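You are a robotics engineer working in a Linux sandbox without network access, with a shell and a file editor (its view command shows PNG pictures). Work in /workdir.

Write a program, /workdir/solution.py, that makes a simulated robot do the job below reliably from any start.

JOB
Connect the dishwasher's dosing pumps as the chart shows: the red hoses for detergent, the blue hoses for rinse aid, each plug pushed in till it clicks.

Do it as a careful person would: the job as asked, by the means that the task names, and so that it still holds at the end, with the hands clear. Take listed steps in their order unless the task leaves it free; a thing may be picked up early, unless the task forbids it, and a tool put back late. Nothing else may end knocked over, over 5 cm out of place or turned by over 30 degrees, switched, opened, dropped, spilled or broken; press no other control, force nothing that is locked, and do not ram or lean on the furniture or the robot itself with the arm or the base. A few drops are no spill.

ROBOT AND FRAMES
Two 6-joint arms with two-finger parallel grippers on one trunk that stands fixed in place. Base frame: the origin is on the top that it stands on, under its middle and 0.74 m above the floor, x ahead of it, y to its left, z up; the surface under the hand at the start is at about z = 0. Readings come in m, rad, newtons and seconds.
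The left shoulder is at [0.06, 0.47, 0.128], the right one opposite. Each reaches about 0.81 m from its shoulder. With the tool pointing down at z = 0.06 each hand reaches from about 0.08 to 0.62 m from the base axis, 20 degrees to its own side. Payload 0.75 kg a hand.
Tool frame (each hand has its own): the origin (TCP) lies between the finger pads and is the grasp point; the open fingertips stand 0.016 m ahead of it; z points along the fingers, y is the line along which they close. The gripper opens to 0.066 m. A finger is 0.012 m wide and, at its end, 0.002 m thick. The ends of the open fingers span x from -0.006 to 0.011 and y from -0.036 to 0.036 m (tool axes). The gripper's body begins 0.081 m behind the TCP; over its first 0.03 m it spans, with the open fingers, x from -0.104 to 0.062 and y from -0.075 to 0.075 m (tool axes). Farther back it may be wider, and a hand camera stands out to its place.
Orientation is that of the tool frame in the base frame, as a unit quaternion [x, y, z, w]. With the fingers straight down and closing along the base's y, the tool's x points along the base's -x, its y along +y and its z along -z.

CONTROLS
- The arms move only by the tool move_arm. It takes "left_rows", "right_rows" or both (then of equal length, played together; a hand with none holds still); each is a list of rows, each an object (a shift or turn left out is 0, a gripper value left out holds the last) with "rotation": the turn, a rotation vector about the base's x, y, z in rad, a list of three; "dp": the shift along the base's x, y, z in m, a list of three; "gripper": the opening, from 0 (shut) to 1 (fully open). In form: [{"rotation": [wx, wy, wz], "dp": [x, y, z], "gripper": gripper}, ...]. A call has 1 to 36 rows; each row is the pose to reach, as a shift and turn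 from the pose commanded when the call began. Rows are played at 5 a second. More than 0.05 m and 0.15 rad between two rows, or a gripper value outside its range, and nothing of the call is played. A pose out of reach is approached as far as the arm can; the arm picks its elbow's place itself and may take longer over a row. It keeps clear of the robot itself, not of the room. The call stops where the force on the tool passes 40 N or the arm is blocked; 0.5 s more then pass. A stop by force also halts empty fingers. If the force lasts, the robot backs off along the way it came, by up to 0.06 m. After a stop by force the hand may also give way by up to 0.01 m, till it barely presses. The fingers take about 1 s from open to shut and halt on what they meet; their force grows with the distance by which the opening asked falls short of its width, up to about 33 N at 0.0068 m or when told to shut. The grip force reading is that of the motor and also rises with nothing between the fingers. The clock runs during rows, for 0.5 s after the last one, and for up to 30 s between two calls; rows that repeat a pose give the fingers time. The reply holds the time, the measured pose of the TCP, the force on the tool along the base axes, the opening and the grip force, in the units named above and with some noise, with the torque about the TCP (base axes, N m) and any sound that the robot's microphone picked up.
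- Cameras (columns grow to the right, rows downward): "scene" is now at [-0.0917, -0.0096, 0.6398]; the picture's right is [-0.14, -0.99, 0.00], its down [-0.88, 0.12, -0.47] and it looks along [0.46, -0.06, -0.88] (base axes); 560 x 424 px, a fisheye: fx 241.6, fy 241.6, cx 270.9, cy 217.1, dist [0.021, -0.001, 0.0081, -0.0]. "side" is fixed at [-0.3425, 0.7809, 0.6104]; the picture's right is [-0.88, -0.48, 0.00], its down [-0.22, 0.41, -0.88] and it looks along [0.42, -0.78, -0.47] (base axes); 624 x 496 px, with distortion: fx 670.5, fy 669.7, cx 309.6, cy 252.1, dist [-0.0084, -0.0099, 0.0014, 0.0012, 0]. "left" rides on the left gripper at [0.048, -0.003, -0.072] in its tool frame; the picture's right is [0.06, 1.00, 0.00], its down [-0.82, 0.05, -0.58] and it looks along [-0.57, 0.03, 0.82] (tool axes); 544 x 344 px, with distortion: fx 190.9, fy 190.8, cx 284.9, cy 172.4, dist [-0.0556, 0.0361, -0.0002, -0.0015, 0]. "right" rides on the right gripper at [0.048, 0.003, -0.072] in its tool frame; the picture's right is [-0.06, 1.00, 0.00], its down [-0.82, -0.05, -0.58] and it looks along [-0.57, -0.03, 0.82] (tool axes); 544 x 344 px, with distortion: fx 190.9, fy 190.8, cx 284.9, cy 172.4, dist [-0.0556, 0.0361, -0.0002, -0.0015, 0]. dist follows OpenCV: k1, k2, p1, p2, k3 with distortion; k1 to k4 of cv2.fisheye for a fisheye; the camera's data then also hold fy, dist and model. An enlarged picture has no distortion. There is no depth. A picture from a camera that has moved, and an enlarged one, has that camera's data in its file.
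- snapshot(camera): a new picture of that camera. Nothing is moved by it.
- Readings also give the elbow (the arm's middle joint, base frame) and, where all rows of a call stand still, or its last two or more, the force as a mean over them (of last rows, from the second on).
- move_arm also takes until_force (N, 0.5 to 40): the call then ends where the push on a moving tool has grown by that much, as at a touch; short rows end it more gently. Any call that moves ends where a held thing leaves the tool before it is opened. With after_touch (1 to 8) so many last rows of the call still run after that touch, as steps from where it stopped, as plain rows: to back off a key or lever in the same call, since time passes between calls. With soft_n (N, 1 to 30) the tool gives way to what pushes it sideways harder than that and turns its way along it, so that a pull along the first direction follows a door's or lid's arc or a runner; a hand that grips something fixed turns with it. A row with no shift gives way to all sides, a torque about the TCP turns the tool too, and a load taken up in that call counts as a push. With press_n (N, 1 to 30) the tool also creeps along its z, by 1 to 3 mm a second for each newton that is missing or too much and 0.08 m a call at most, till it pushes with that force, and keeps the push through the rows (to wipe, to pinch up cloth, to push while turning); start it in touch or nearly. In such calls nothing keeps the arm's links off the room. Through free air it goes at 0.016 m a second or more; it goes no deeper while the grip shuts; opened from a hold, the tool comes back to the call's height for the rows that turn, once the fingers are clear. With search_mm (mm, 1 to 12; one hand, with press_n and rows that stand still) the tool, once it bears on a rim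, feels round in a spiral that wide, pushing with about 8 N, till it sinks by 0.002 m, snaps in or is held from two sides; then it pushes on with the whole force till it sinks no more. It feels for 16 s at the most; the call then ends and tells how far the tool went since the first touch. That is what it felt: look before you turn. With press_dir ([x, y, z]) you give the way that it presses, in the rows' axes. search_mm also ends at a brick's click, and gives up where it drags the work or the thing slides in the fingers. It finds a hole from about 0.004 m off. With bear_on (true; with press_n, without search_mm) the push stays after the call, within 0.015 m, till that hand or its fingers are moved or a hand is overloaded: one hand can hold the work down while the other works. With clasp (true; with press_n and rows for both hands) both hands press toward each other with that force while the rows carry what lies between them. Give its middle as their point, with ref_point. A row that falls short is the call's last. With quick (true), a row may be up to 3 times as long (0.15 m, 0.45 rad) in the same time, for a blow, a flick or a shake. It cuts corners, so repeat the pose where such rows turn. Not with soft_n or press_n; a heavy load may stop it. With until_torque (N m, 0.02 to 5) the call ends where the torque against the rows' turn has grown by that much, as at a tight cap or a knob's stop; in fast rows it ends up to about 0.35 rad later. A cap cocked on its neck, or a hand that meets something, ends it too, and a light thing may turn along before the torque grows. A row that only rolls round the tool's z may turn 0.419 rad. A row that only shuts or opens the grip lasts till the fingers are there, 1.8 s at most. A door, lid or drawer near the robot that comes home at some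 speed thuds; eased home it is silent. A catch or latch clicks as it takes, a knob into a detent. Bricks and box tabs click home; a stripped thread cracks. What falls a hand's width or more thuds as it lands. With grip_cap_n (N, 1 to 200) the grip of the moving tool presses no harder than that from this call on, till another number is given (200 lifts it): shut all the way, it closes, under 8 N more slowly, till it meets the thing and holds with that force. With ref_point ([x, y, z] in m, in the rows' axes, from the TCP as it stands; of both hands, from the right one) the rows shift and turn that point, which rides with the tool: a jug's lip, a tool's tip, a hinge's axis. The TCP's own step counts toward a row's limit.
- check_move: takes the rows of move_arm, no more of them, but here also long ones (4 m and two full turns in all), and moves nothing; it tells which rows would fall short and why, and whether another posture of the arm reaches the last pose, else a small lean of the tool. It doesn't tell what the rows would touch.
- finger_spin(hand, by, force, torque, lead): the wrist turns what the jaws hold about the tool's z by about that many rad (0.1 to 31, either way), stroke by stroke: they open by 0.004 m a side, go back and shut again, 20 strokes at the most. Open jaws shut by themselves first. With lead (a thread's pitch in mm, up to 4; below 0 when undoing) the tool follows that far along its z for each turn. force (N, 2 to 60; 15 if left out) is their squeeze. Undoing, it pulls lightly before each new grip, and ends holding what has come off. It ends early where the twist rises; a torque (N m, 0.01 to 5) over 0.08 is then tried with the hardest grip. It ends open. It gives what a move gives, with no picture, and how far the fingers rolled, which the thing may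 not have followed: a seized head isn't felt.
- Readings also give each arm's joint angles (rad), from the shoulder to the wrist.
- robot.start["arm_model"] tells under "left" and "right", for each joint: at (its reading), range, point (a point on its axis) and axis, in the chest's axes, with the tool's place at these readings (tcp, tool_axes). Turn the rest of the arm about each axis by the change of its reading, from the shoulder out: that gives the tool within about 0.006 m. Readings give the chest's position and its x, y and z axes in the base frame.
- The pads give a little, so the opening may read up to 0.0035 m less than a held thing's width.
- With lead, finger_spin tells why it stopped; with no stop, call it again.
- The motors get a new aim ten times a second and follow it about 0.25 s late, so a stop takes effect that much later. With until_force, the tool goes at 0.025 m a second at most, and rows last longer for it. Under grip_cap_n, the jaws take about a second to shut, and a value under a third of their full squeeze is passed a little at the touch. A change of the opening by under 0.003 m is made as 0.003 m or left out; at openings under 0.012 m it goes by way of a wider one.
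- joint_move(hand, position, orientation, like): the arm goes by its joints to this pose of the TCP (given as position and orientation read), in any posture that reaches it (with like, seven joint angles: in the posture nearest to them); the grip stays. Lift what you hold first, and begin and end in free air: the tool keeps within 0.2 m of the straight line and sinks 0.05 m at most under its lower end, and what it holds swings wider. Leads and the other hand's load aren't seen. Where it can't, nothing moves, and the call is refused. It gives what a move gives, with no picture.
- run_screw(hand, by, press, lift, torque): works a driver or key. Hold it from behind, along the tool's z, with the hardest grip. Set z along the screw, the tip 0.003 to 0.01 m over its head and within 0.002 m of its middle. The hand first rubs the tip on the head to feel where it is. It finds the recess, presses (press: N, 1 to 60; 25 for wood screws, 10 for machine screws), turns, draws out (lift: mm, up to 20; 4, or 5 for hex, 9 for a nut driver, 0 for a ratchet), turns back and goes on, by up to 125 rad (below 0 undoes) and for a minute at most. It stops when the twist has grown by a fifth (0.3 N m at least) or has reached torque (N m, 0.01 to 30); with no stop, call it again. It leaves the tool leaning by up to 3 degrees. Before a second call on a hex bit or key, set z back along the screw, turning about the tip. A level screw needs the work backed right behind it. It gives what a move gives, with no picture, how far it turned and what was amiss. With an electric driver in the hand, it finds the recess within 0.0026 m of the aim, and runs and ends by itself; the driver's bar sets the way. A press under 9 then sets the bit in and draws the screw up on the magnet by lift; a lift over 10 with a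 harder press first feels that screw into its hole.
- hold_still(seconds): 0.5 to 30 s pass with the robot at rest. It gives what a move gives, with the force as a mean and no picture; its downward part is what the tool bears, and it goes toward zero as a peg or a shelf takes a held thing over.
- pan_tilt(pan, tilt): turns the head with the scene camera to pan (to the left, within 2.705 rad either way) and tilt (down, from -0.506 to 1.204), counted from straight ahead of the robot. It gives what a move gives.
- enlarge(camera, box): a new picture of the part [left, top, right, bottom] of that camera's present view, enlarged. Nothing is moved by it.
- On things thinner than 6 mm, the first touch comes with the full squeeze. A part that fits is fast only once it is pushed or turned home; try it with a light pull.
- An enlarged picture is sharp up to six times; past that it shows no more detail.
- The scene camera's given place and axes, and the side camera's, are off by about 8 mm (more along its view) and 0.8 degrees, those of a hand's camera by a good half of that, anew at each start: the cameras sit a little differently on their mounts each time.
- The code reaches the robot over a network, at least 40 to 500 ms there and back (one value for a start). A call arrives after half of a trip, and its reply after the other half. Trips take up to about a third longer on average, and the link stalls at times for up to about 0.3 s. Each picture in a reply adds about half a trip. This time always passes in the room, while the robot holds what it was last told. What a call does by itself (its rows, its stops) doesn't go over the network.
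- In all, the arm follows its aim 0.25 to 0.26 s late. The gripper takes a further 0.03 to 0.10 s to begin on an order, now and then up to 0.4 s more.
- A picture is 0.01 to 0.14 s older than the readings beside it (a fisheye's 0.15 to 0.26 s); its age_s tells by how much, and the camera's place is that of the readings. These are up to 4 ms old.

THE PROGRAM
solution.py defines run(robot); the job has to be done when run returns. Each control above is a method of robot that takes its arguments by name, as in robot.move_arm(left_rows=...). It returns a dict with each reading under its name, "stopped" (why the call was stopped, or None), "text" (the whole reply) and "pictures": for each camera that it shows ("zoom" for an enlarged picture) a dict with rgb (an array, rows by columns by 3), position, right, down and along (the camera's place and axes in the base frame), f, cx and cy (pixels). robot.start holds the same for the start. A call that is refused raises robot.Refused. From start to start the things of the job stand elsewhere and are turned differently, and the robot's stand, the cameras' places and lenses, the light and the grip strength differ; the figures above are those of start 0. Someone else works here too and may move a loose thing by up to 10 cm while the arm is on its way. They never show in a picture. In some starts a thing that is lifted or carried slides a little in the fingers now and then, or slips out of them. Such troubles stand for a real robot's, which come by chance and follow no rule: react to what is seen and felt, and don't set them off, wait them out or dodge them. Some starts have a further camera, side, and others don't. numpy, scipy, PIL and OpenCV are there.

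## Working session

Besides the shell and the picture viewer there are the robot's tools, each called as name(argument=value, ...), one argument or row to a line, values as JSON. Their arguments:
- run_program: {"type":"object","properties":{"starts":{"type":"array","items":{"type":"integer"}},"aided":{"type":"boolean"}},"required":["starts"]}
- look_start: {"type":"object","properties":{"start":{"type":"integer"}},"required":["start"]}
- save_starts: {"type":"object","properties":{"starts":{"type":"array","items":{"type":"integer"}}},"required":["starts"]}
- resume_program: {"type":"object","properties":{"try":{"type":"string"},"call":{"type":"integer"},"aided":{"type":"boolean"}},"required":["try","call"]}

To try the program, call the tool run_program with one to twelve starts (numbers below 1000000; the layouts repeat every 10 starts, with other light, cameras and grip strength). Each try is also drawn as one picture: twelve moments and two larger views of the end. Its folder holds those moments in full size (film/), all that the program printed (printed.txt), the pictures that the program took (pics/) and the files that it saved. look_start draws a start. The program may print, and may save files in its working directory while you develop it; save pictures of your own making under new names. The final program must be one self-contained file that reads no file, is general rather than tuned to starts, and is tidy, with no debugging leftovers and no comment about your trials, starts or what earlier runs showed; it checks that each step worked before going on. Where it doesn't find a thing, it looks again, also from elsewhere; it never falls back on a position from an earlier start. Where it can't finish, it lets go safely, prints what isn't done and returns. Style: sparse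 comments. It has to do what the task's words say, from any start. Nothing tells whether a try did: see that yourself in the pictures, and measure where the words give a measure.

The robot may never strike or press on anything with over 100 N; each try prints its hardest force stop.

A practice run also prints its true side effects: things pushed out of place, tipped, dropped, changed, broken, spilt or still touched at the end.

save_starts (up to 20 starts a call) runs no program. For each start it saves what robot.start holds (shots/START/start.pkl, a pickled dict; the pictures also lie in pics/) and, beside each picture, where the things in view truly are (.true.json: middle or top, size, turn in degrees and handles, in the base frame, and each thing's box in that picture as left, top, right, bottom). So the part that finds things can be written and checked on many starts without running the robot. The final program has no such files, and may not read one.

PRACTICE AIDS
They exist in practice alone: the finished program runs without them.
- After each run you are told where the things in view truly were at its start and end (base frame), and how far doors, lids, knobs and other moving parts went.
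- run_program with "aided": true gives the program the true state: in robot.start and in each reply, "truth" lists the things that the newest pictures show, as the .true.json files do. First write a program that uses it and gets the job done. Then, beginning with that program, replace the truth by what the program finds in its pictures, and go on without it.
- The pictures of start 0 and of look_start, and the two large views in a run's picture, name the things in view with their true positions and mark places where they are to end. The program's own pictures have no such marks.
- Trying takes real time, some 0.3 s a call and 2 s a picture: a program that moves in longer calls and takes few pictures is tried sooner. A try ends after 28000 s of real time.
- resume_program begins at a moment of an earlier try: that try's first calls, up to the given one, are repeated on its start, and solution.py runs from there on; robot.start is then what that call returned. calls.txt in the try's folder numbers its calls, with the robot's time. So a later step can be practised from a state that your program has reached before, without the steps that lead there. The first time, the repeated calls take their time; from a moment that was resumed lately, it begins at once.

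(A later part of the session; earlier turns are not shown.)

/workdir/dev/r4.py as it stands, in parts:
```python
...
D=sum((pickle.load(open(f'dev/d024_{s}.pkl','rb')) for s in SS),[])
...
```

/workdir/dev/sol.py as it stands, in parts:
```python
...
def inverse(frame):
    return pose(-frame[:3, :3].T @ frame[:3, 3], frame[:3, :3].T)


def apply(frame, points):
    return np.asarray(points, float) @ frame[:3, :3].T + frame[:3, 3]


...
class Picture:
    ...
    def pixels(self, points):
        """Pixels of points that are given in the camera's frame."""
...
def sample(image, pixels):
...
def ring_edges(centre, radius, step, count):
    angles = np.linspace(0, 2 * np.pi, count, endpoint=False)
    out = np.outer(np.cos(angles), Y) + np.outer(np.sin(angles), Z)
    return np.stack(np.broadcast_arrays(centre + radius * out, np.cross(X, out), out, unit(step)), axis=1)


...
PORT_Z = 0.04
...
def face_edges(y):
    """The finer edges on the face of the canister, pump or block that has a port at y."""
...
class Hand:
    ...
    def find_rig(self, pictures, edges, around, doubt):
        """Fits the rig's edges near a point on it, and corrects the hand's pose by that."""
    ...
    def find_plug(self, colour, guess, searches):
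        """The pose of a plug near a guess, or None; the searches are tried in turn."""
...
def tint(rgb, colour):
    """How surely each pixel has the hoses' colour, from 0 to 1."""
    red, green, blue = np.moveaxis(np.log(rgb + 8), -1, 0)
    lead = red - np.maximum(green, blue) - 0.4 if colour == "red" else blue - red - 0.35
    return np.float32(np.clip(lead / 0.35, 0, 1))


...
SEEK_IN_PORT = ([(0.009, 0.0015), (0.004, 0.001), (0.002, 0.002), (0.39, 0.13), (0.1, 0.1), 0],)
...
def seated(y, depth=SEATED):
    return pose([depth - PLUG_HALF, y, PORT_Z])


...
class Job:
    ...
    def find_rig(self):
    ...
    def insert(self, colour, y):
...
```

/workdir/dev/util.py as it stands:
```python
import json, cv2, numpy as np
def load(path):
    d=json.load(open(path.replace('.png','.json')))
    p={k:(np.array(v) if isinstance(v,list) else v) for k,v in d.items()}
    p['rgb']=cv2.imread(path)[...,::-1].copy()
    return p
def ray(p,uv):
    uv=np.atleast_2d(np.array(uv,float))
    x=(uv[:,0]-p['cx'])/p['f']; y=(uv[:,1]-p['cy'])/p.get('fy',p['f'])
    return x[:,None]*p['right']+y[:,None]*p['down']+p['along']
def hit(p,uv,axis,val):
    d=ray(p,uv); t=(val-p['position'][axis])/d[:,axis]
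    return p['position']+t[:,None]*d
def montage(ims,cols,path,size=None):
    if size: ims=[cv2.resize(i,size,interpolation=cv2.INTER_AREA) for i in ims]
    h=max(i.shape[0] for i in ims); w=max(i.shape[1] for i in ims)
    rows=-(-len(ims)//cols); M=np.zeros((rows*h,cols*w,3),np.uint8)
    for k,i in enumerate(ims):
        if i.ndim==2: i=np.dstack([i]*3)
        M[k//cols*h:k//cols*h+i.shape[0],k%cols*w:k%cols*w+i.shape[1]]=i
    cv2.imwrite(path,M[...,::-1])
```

View /workdir/pics/a.png

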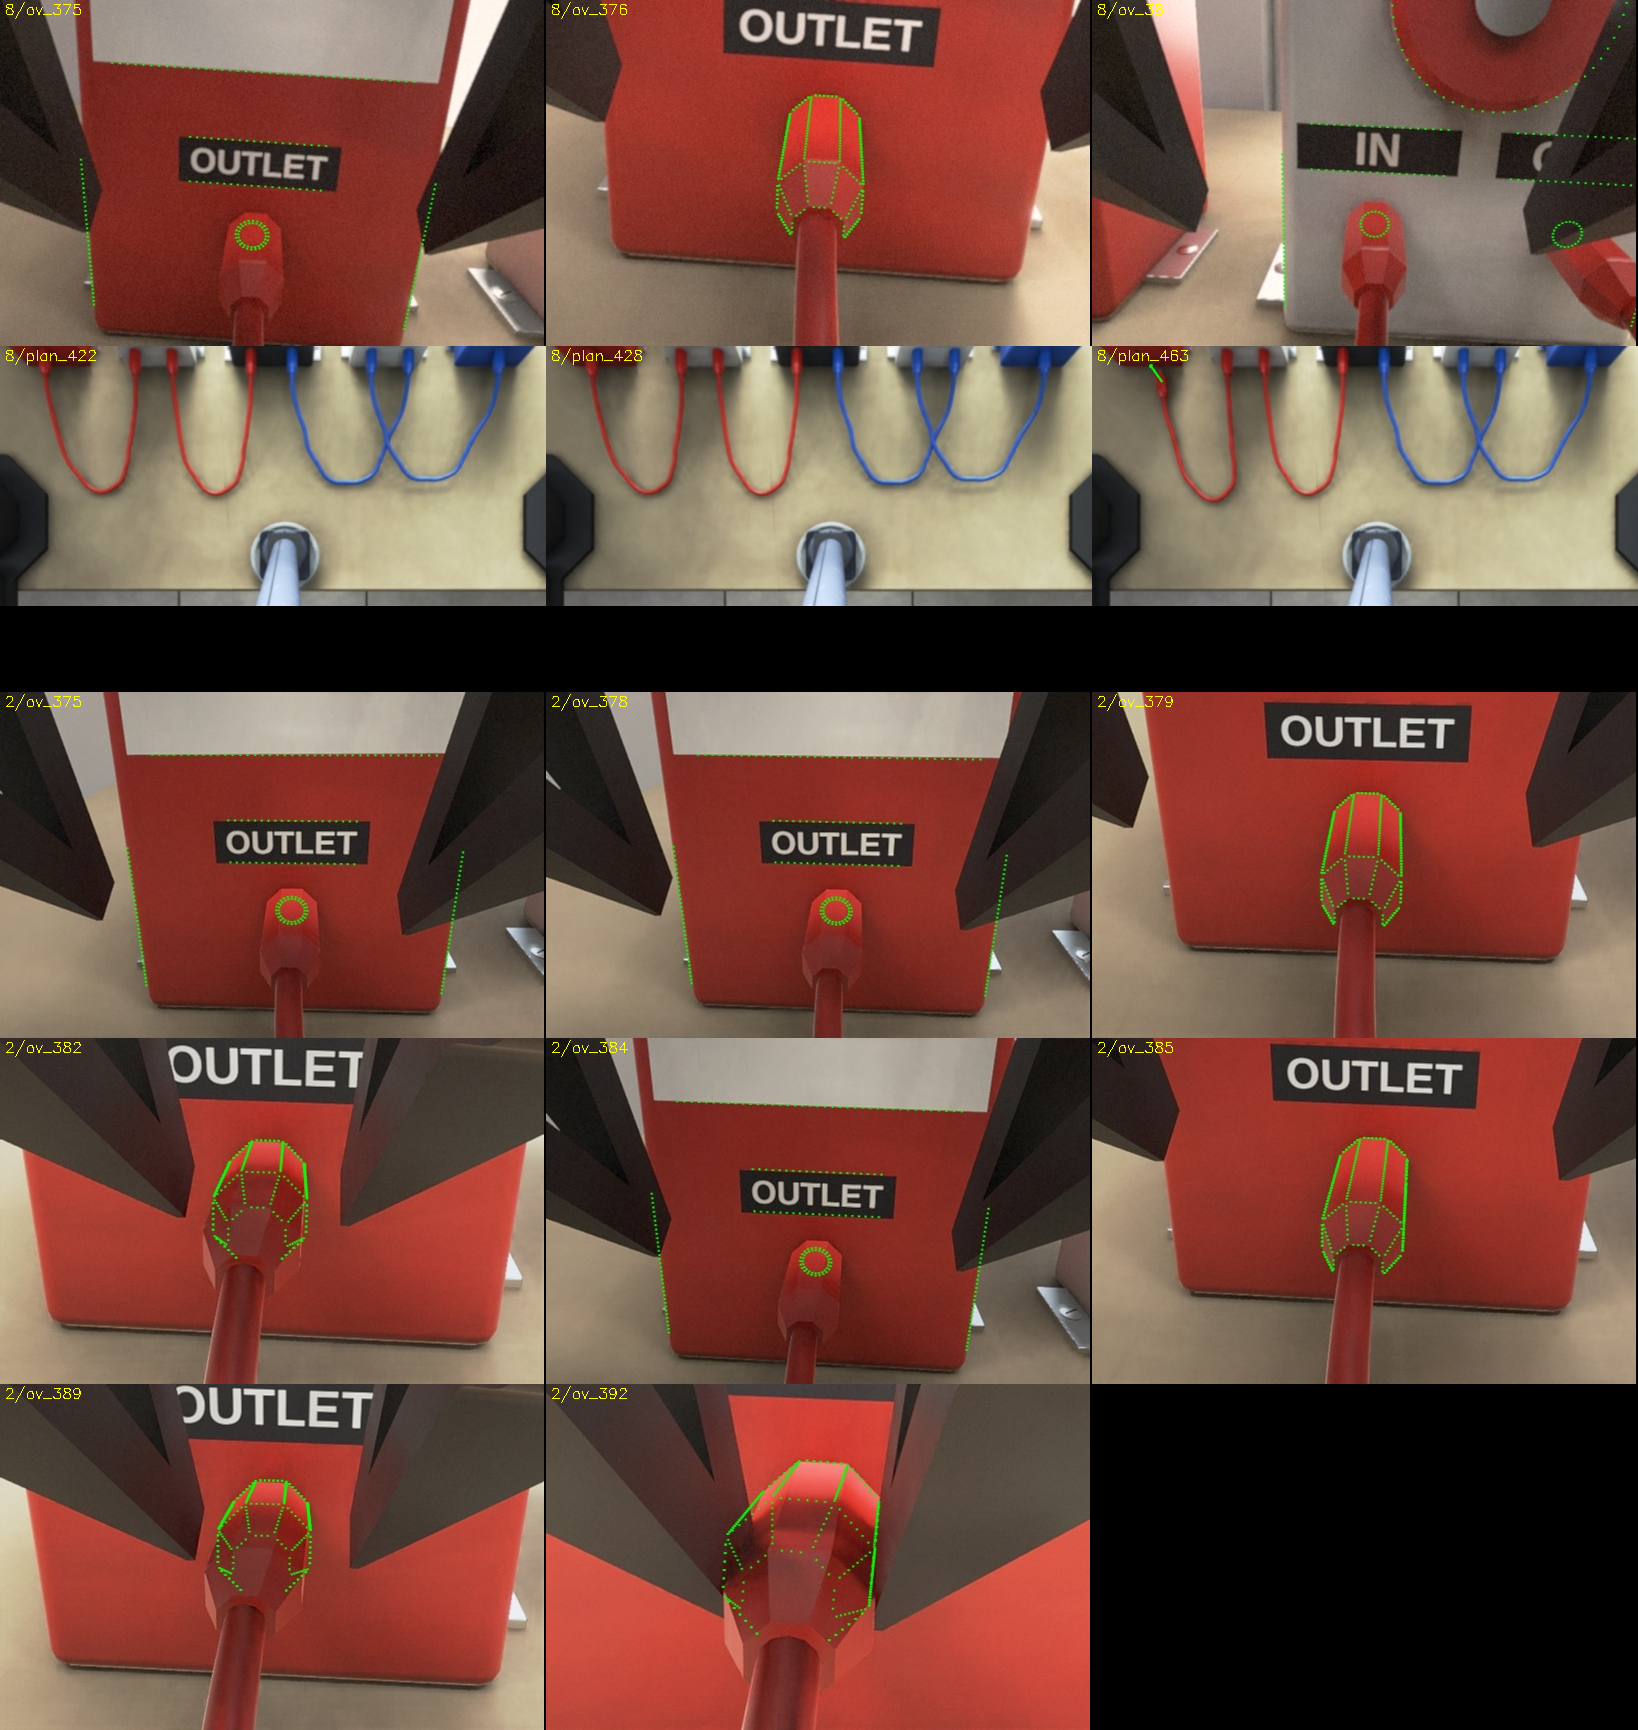

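```bash
cd /workdir && cat > dev/r5.py <<'EOF'
import sys,pickle; sys.path.insert(0,'dev')
from r4 import *
np.set_printoptions(precision=2,suppress=True,linewidth=200)
I=[(a,b) for a,b in zip(D,D[1:]) if a['kind']=='rig' and a['held'] is None and abs(a['around'][2]-PORT_Z)<1e-4 and b['kind']=='plug' and b['i']==a['i']+1]
class H(Hand):
    def __init__(s,d,pic):
        s.tool_view=d['tool_view']; s.rig=np.eye(4); s.error=np.zeros(6); s.held=None
        s.arm=type('A',(),dict(tool=d['pose'],width=d['width']))(); s.pic=pic
    def shoot(s,*a): return s.pic
import sol
fits=[]
_f=sol.fit_view
def fv(*a,**k): fits.append(_f(*a,**k)); return fits[-1]
sol.fit_view=fv
if __name__=='__main__':
  for a,b in I:
    y=a['around'][1]; T=min((t for t in a['truth'] if 'plug' in t['name']),key=lambda t:abs(t['centre'][1]-.02-y)+abs(t['centre'][2]-.04))
    out=[]
    for E in (face_edges(y),):
        E=E[np.linalg.norm(E[:,0]-[0,y,PORT_Z],axis=1)>0.006]
        h=H(a,Picture(load(a['files'][0]))); h.find_rig([h.pic],E,a['around'],0.004); sh=fits[-1].share
        ring=ring_edges(np.array([0,y,PORT_Z]),0.002,X,12)[:,0]
        t=tint(sample(h.pic.smooth,h.pic.pixels(apply(h.view,ring))),b['colour']).mean()
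        h.pic=Picture(load(b['file'])); h.find_plug(b['colour'],seated(y,.008),SEEK_IN_PORT); f=fits[-1]; p=inverse(h.view)@f.view
        out+=[sh,t,f.share,*(1000*(apply(p,.024*X)-[0,y,PORT_Z])),1000*(apply(p,.01*X)[0]+.014)]
    print(a['s'],a['i'],f'{y:6}',T['centre'][0],'old',None if b['out'] is None else round(1000*apply(b['out'],.024*X)[0],1),np.array(out))
EOF
python3 dev/r5.py
```

```text
1 393   0.33 0.29 old 14.5 [ 0.83  1.    0.61 14.43  0.7  -0.31 14.43]
1 398  0.199 0.29 old None [ 0.78  0.    0.04  4.05 -0.05 -0.88  4.06]
1 403  0.145 0.29 old 13.6 [ 0.89  1.    0.92 13.66 -0.09  0.33 13.66]
1 408   0.03 0.29 old 14.1 [ 0.75  1.    0.88 14.07  0.28  0.31 14.08]
1 415  -0.33 0.29 old 14.1 [ 0.61  1.    0.66 13.27 -0.1  -0.13 13.28]
1 420 -0.145 0.29 old 14.0 [ 0.73  1.    0.88 13.98  0.16  0.14 13.98]
1 426 -0.199 0.29 old 13.6 [ 0.88  1.    0.88 13.63 -0.23  0.1  13.63]
1 432  -0.03 0.29 old 14.2 [ 0.85  1.    0.86 14.08 -0.37  0.09 14.08]
1 445   0.33 0.29 old 14.4 [ 0.85  1.    0.62 14.41  0.95 -0.04 14.41]
1 450  0.199 0.29 old None [ 0.77  0.    0.04  4.77 -0.89 -0.8   4.77]
1 455  0.145 0.29 old 13.5 [ 0.89  1.    0.91 13.61  0.04  0.21 13.61]
1 460   0.03 0.29 old 14.0 [ 0.73  1.    0.89 14.02  0.28  0.42 14.02]
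1 466  -0.33 0.29 old 12.8 [ 0.64  1.    0.65 12.75  0.04  0.22 12.75]
1 471 -0.145 0.29 old 13.7 [ 0.75  1.    0.89 13.69  0.06  0.08 13.69]
1 477 -0.199 0.29 old 13.6 [ 0.9   1.    0.88 13.62 -0.27  0.09 13.62]
1 483  -0.03 0.29 old 14.2 [ 0.85  1.    0.85 14.07 -0.4   0.21 14.07]
1 496   0.33 0.29 old 14.4 [ 0.85  1.    0.61 14.42  0.89 -0.01 14.42]
1 501  0.199 0.29 old None [ 0.77  0.    0.04  4.54 -0.41 -2.05  4.54]
1 506  0.145 0.29 old 13.7 [ 0.88  1.    0.9  13.66 -0.12  0.37 13.66]
1 511   0.03 0.29 old 13.9 [ 0.72  1.    0.89 14.41  0.39  0.19 14.41]
1 517  -0.33 0.29 old 12.8 [ 0.64  1.    0.66 12.78  0.09  0.25 12.78]
1 522 -0.145 0.29 old 13.6 [ 0.76  1.    0.9  13.59  0.04  0.16 13.59]
1 528 -0.199 0.29 old 13.7 [ 0.89  1.    0.88 13.69 -0.07  0.21 13.69]
1 534  -0.03 0.29 old 14.1 [ 0.84  1.    0.85 13.88 -0.33  0.21 13.88]
2 378   0.33 0.29 old 12.4 [ 0.53  1.    0.6  12.4   0.05  0.84 12.4 ]
2 384   0.33 0.29 old 12.3 [ 0.66  1.    0.62 12.34 -0.32  0.81 12.35]
2 403  0.199 0.29 old 14.0 [ 0.75  1.    0.81 14.04  0.14  0.07 14.04]
2 409  0.145 0.29 old 14.0 [ 0.8   1.    0.86 14.02  0.06 -0.07 14.02]
2 414   0.03 0.29 old 14.2 [ 0.65  1.    0.86 14.27  0.36 -0.04 14.27]
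2 420  -0.33 0.29 old 13.1 [ 0.66  1.    0.65 13.07  0.    0.08 13.07]
2 425 -0.145 0.29 old 13.8 [ 0.75  1.    0.93 13.98  0.16  0.04 13.98]
2 431 -0.199 0.29 old 13.7 [ 0.88  1.    0.9  13.7  -0.12 -0.01 13.7 ]
2 436  -0.03 0.29 old 14.5 [ 0.84  1.    0.91 14.39 -0.19  0.05 14.4 ]
2 451   0.33 0.29 old 12.0 [ 0.6   1.    0.55 12.01  0.09  0.78 12.01]
2 457   0.33 0.29 old 12.2 [ 0.63  1.    0.59 12.25 -0.13  0.33 12.26]
2 468   0.33 0.29 old 12.6 [ 0.66  1.    0.6  12.65 -0.23  0.01 12.66]
2 473  0.199 0.29 old 14.1 [ 0.7   1.    0.84 14.16  0.22 -0.17 14.17]
2 478  0.145 0.29 old 13.9 [ 0.75  1.    0.92 13.93 -0.09  0.   13.93]
2 484   0.03 0.29 old 14.5 [ 0.68  1.    0.8  14.51  0.53 -0.25 14.51]
2 490  -0.33 0.29 old 13.1 [ 0.64  1.    0.67 13.06  0.09  0.02 13.06]
2 496 -0.145 0.29 old 13.7 [ 0.78  1.    0.91 13.74 -0.09 -0.18 13.74]
2 502 -0.199 0.29 old 13.6 [ 0.85  1.    0.92 13.65 -0.13  0.   13.65]
2 508  -0.03 0.29 old 14.2 [ 0.83  1.    0.9  14.55 -0.36 -0.27 14.55]
3 363   0.33 0.29 old 12.7 [ 0.64  1.    0.61 12.66  0.45  0.06 12.66]
3 368  0.199 0.29 old 13.6 [ 0.77  1.    0.93 13.58  0.01  0.3  13.58]
3 373  0.145 0.29 old 13.8 [ 0.8   1.    0.94 13.87  0.13  0.11 13.87]
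3 379   0.03 0.29 old 14.6 [ 0.63  1.    0.9  14.85  0.36  0.03 14.85]
3 385  -0.33 0.29 old 13.4 [ 0.61  1.    0.66 13.44 -0.05 -0.18 13.45]
3 391 -0.145 0.29 old 13.6 [ 0.74  1.    0.9  13.59  0.09 -0.01 13.6 ]
3 397 -0.199 0.29 old 13.7 [ 0.88  1.    0.93 13.58 -0.23  0.1  13.58]
3 403  -0.03 0.29 old 14.4 [ 0.76  1.    0.85 14.21 -0.38  0.04 14.21]
4 136   0.33 0.126 old None [ 0.6   0.    0.04  3.4   0.22 -0.29  3.41]
4 441   0.33 0.29 old 12.7 [ 0.67  1.    0.52 12.9   0.48  0.46 12.91]
4 447  0.199 0.29 old 13.4 [ 0.78  1.    0.94 13.37  0.09 -0.03 13.37]
4 452  0.145 0.29 old 13.5 [ 0.8   1.    0.93 13.5  -0.19  0.05 13.5 ]
4 458   0.03 0.29 old 14.7 [ 0.71  1.    0.91 14.73  0.49 -0.36 14.73]
4 464  -0.33 0.29 old 13.0 [ 0.64  1.    0.63 13.1  -0.01 -0.05 13.11]
4 470 -0.145 0.29 old 13.3 [ 0.77  1.    0.88 13.36  0.09  0.01 13.36]
4 476 -0.199 0.29 old 13.1 [ 0.83  1.    0.89 13.11 -0.09  0.15 13.12]
4 481  -0.03 0.29 old 14.8 [ 0.87  1.    0.88 14.69 -0.3  -0.2  14.7 ]
5 348   0.33 0.29 old 14.7 [ 0.86  1.    0.58 14.62 -0.81 -0.21 14.62]
5 354  0.199 0.29 old 13.6 [ 0.81  1.    0.94 13.68  0.19  0.15 13.68]
5 360  0.145 0.29 old 13.7 [ 0.71  1.    0.94 13.71  0.11 -0.09 13.71]
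5 366   0.03 0.29 old 13.8 [ 0.75  1.    0.91 13.77  0.11  0.27 13.77]
5 373  -0.33 0.196 old None [ 0.84  0.    0.06  1.39 -4.56 -2.36  1.41]
5 380 -0.145 0.29 old 12.4 [ 0.53  1.    0.89 12.35  0.3   0.34 12.36]
5 403 -0.145 0.29 old 13.8 [ 0.66  1.    0.9  13.83  0.23 -0.07 13.84]
5 409 -0.199 0.29 old 13.5 [ 0.82  1.    0.92 13.54 -0.06  0.21 13.54]
5 415  -0.03 0.29 old 12.9 [ 0.74  1.    0.88 12.77  0.21  0.83 12.77]
5 430   0.33 0.29 old 12.7 [ 0.61  1.    0.6  12.89  0.02 -0.01 12.89]
5 436  0.199 0.29 old 13.1 [ 0.7   1.    0.94 13.15 -0.02  0.18 13.16]
5 441  0.145 0.29 old 13.7 [ 0.8   1.    0.94 13.73  0.02  0.07 13.73]
5 447   0.03 0.29 old 13.8 [ 0.75  1.    0.93 13.79  0.12  0.22 13.79]
5 454  -0.33 0.196 old None [ 0.84  0.    0.05  2.02  3.52 -2.6   2.04]
5 460 -0.145 0.29 old 12.7 [ 0.54  1.    0.91 12.72 -0.16  0.33 12.72]
5 466 -0.199 0.29 old 13.5 [ 0.87  1.    0.91 13.53 -0.08  0.15 13.53]
5 472  -0.03 0.29 old 12.7 [ 0.74  1.    0.86 12.62  0.13  0.74 12.62]
5 487   0.33 0.29 old 12.5 [ 0.62  1.    0.6  12.4   0.71 -0.34 12.4 ]
5 508   0.33 0.29 old 12.7 [ 0.64  1.    0.6  12.71  0.47  0.13 12.72]
5 513  0.199 0.29 old 13.7 [ 0.75  1.    0.93 13.87  0.56  0.28 13.87]
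5 518  0.145 0.29 old 13.6 [ 0.81  1.    0.94 13.72 -0.05  0.4  13.72]
5 524   0.03 0.29 old 13.8 [ 0.78  1.    0.91 13.87  0.21  0.1  13.87]
5 531  -0.33 0.196 old None [ 0.83  0.    0.06  0.76 -0.69 -0.33  0.78]
5 538 -0.145 0.29 old 12.5 [ 0.5   1.    0.9  12.34 -0.24  0.43 12.34]
5 561 -0.145 0.29 old 13.8 [ 0.69  1.    0.91 13.79  0.12  0.09 13.79]
5 567 -0.199 0.29 old 13.6 [ 0.83  1.    0.93 13.61 -0.22  0.12 13.61]
5 574  -0.03 0.29 old 12.8 [ 0.73  1.    0.86 12.8   0.14  0.81 12.8 ]
7 416   0.33 0.29 old 13.1 [ 0.65  1.    0.5  13.08  0.21 -0.51 13.09]
7 422  0.199 0.29 old 13.3 [ 0.77  1.    0.92 13.2   0.15 -0.25 13.2 ]
7 427  0.145 0.29 old 13.5 [ 0.76  1.    0.93 13.48 -0.14  0.06 13.49]
7 432   0.03 0.29 old 15.0 [ 0.63  1.    0.95 14.95  0.25 -0.21 14.95]
7 440  -0.33 0.29 old 13.0 [ 0.65  1.    0.68 13.14  0.37 -0.06 13.14]
7 446 -0.145 0.29 old 13.9 [ 0.79  1.    0.95 13.25  0.25 -0.01 13.25]
7 452 -0.199 0.29 old 13.3 [ 0.85  1.    0.94 13.14 -0.22  0.1  13.14]
7 458  -0.03 0.29 old 14.2 [ 0.71  1.    0.88 14.22 -0.35 -0.33 14.22]
8 375   0.33 0.29 old None [ 0.75  1.    0.49 13.43 -0.18 -0.4  13.44]
8 381  0.199 0.29 old 13.7 [ 0.86  1.    0.89 13.67  0.36 -0.1  13.67]
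8 386  0.145 0.29 old 13.0 [ 0.83  1.    0.87 13.22  0.08  0.26 13.23]
8 392   0.03 0.29 old 13.8 [ 0.67  1.    0.81 13.7   0.37  0.31 13.71]
8 399  -0.33 0.29 old 13.0 [ 0.63  1.    0.7  13.   -0.53 -0.03 13.  ]
8 405 -0.145 0.29 old 13.4 [ 0.85  1.    0.88 13.37  0.25  0.13 13.37]
8 411 -0.199 0.29 old 13.5 [ 0.86  1.    0.88 13.47  0.1   0.3  13.48]
8 417  -0.03 0.29 old 14.5 [ 0.81  1.    0.87 14.5  -0.37 -0.3  14.5 ]
8 535   0.33 0.29 old 13.1 [ 0.78  1.    0.51 13.25 -0.28 -0.11 13.25]
8 541  0.199 0.29 old 13.0 [ 0.83  1.    0.89 12.94  0.05  0.03 12.95]
8 547  0.145 0.29 old 13.4 [ 0.87  1.    0.88 13.44 -0.06  0.12 13.44]
8 552   0.03 0.29 old 14.5 [ 0.69  1.    0.81 14.09  0.46  0.2  14.09]
8 559  -0.33 0.29 old 13.4 [ 0.62  1.    0.7  13.36 -0.04 -0.28 13.36]
8 565 -0.145 0.29 old 13.3 [ 0.87  1.    0.89 13.38  0.22  0.   13.38]
8 571 -0.199 0.29 old 13.6 [ 0.87  1.    0.88 13.46 -0.18  0.04 13.46]
8 577  -0.03 0.29 old 14.6 [ 0.79  1.    0.9  14.47 -0.37 -0.23 14.47]
9 393   0.33 0.29 old 14.4 [ 0.85  1.    0.61 14.48 -0.66 -0.05 14.48]
9 399  0.199 0.29 old 13.6 [ 0.84  1.    0.89 13.56  0.25  0.15 13.56]
9 404  0.145 0.29 old 13.4 [ 0.84  1.    0.89 13.44 -0.1   0.3  13.44]
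9 409   0.03 0.29 old 13.9 [ 0.8   1.    0.82 14.22  0.43  0.51 14.22]
9 415  -0.33 0.29 old 12.8 [ 0.59  1.    0.7  12.8  -0.08  0.48 12.8 ]
9 421 -0.145 0.29 old 13.7 [ 0.87  1.    0.75 13.69  0.04 -0.17 13.7 ]
9 427 -0.199 0.29 old 13.5 [ 0.87  1.    0.88 13.48 -0.02  0.3  13.48]
9 432  -0.03 0.29 old 15.0 [ 0.7   1.    0.86 14.17 -0.18 -0.05 14.17]
```

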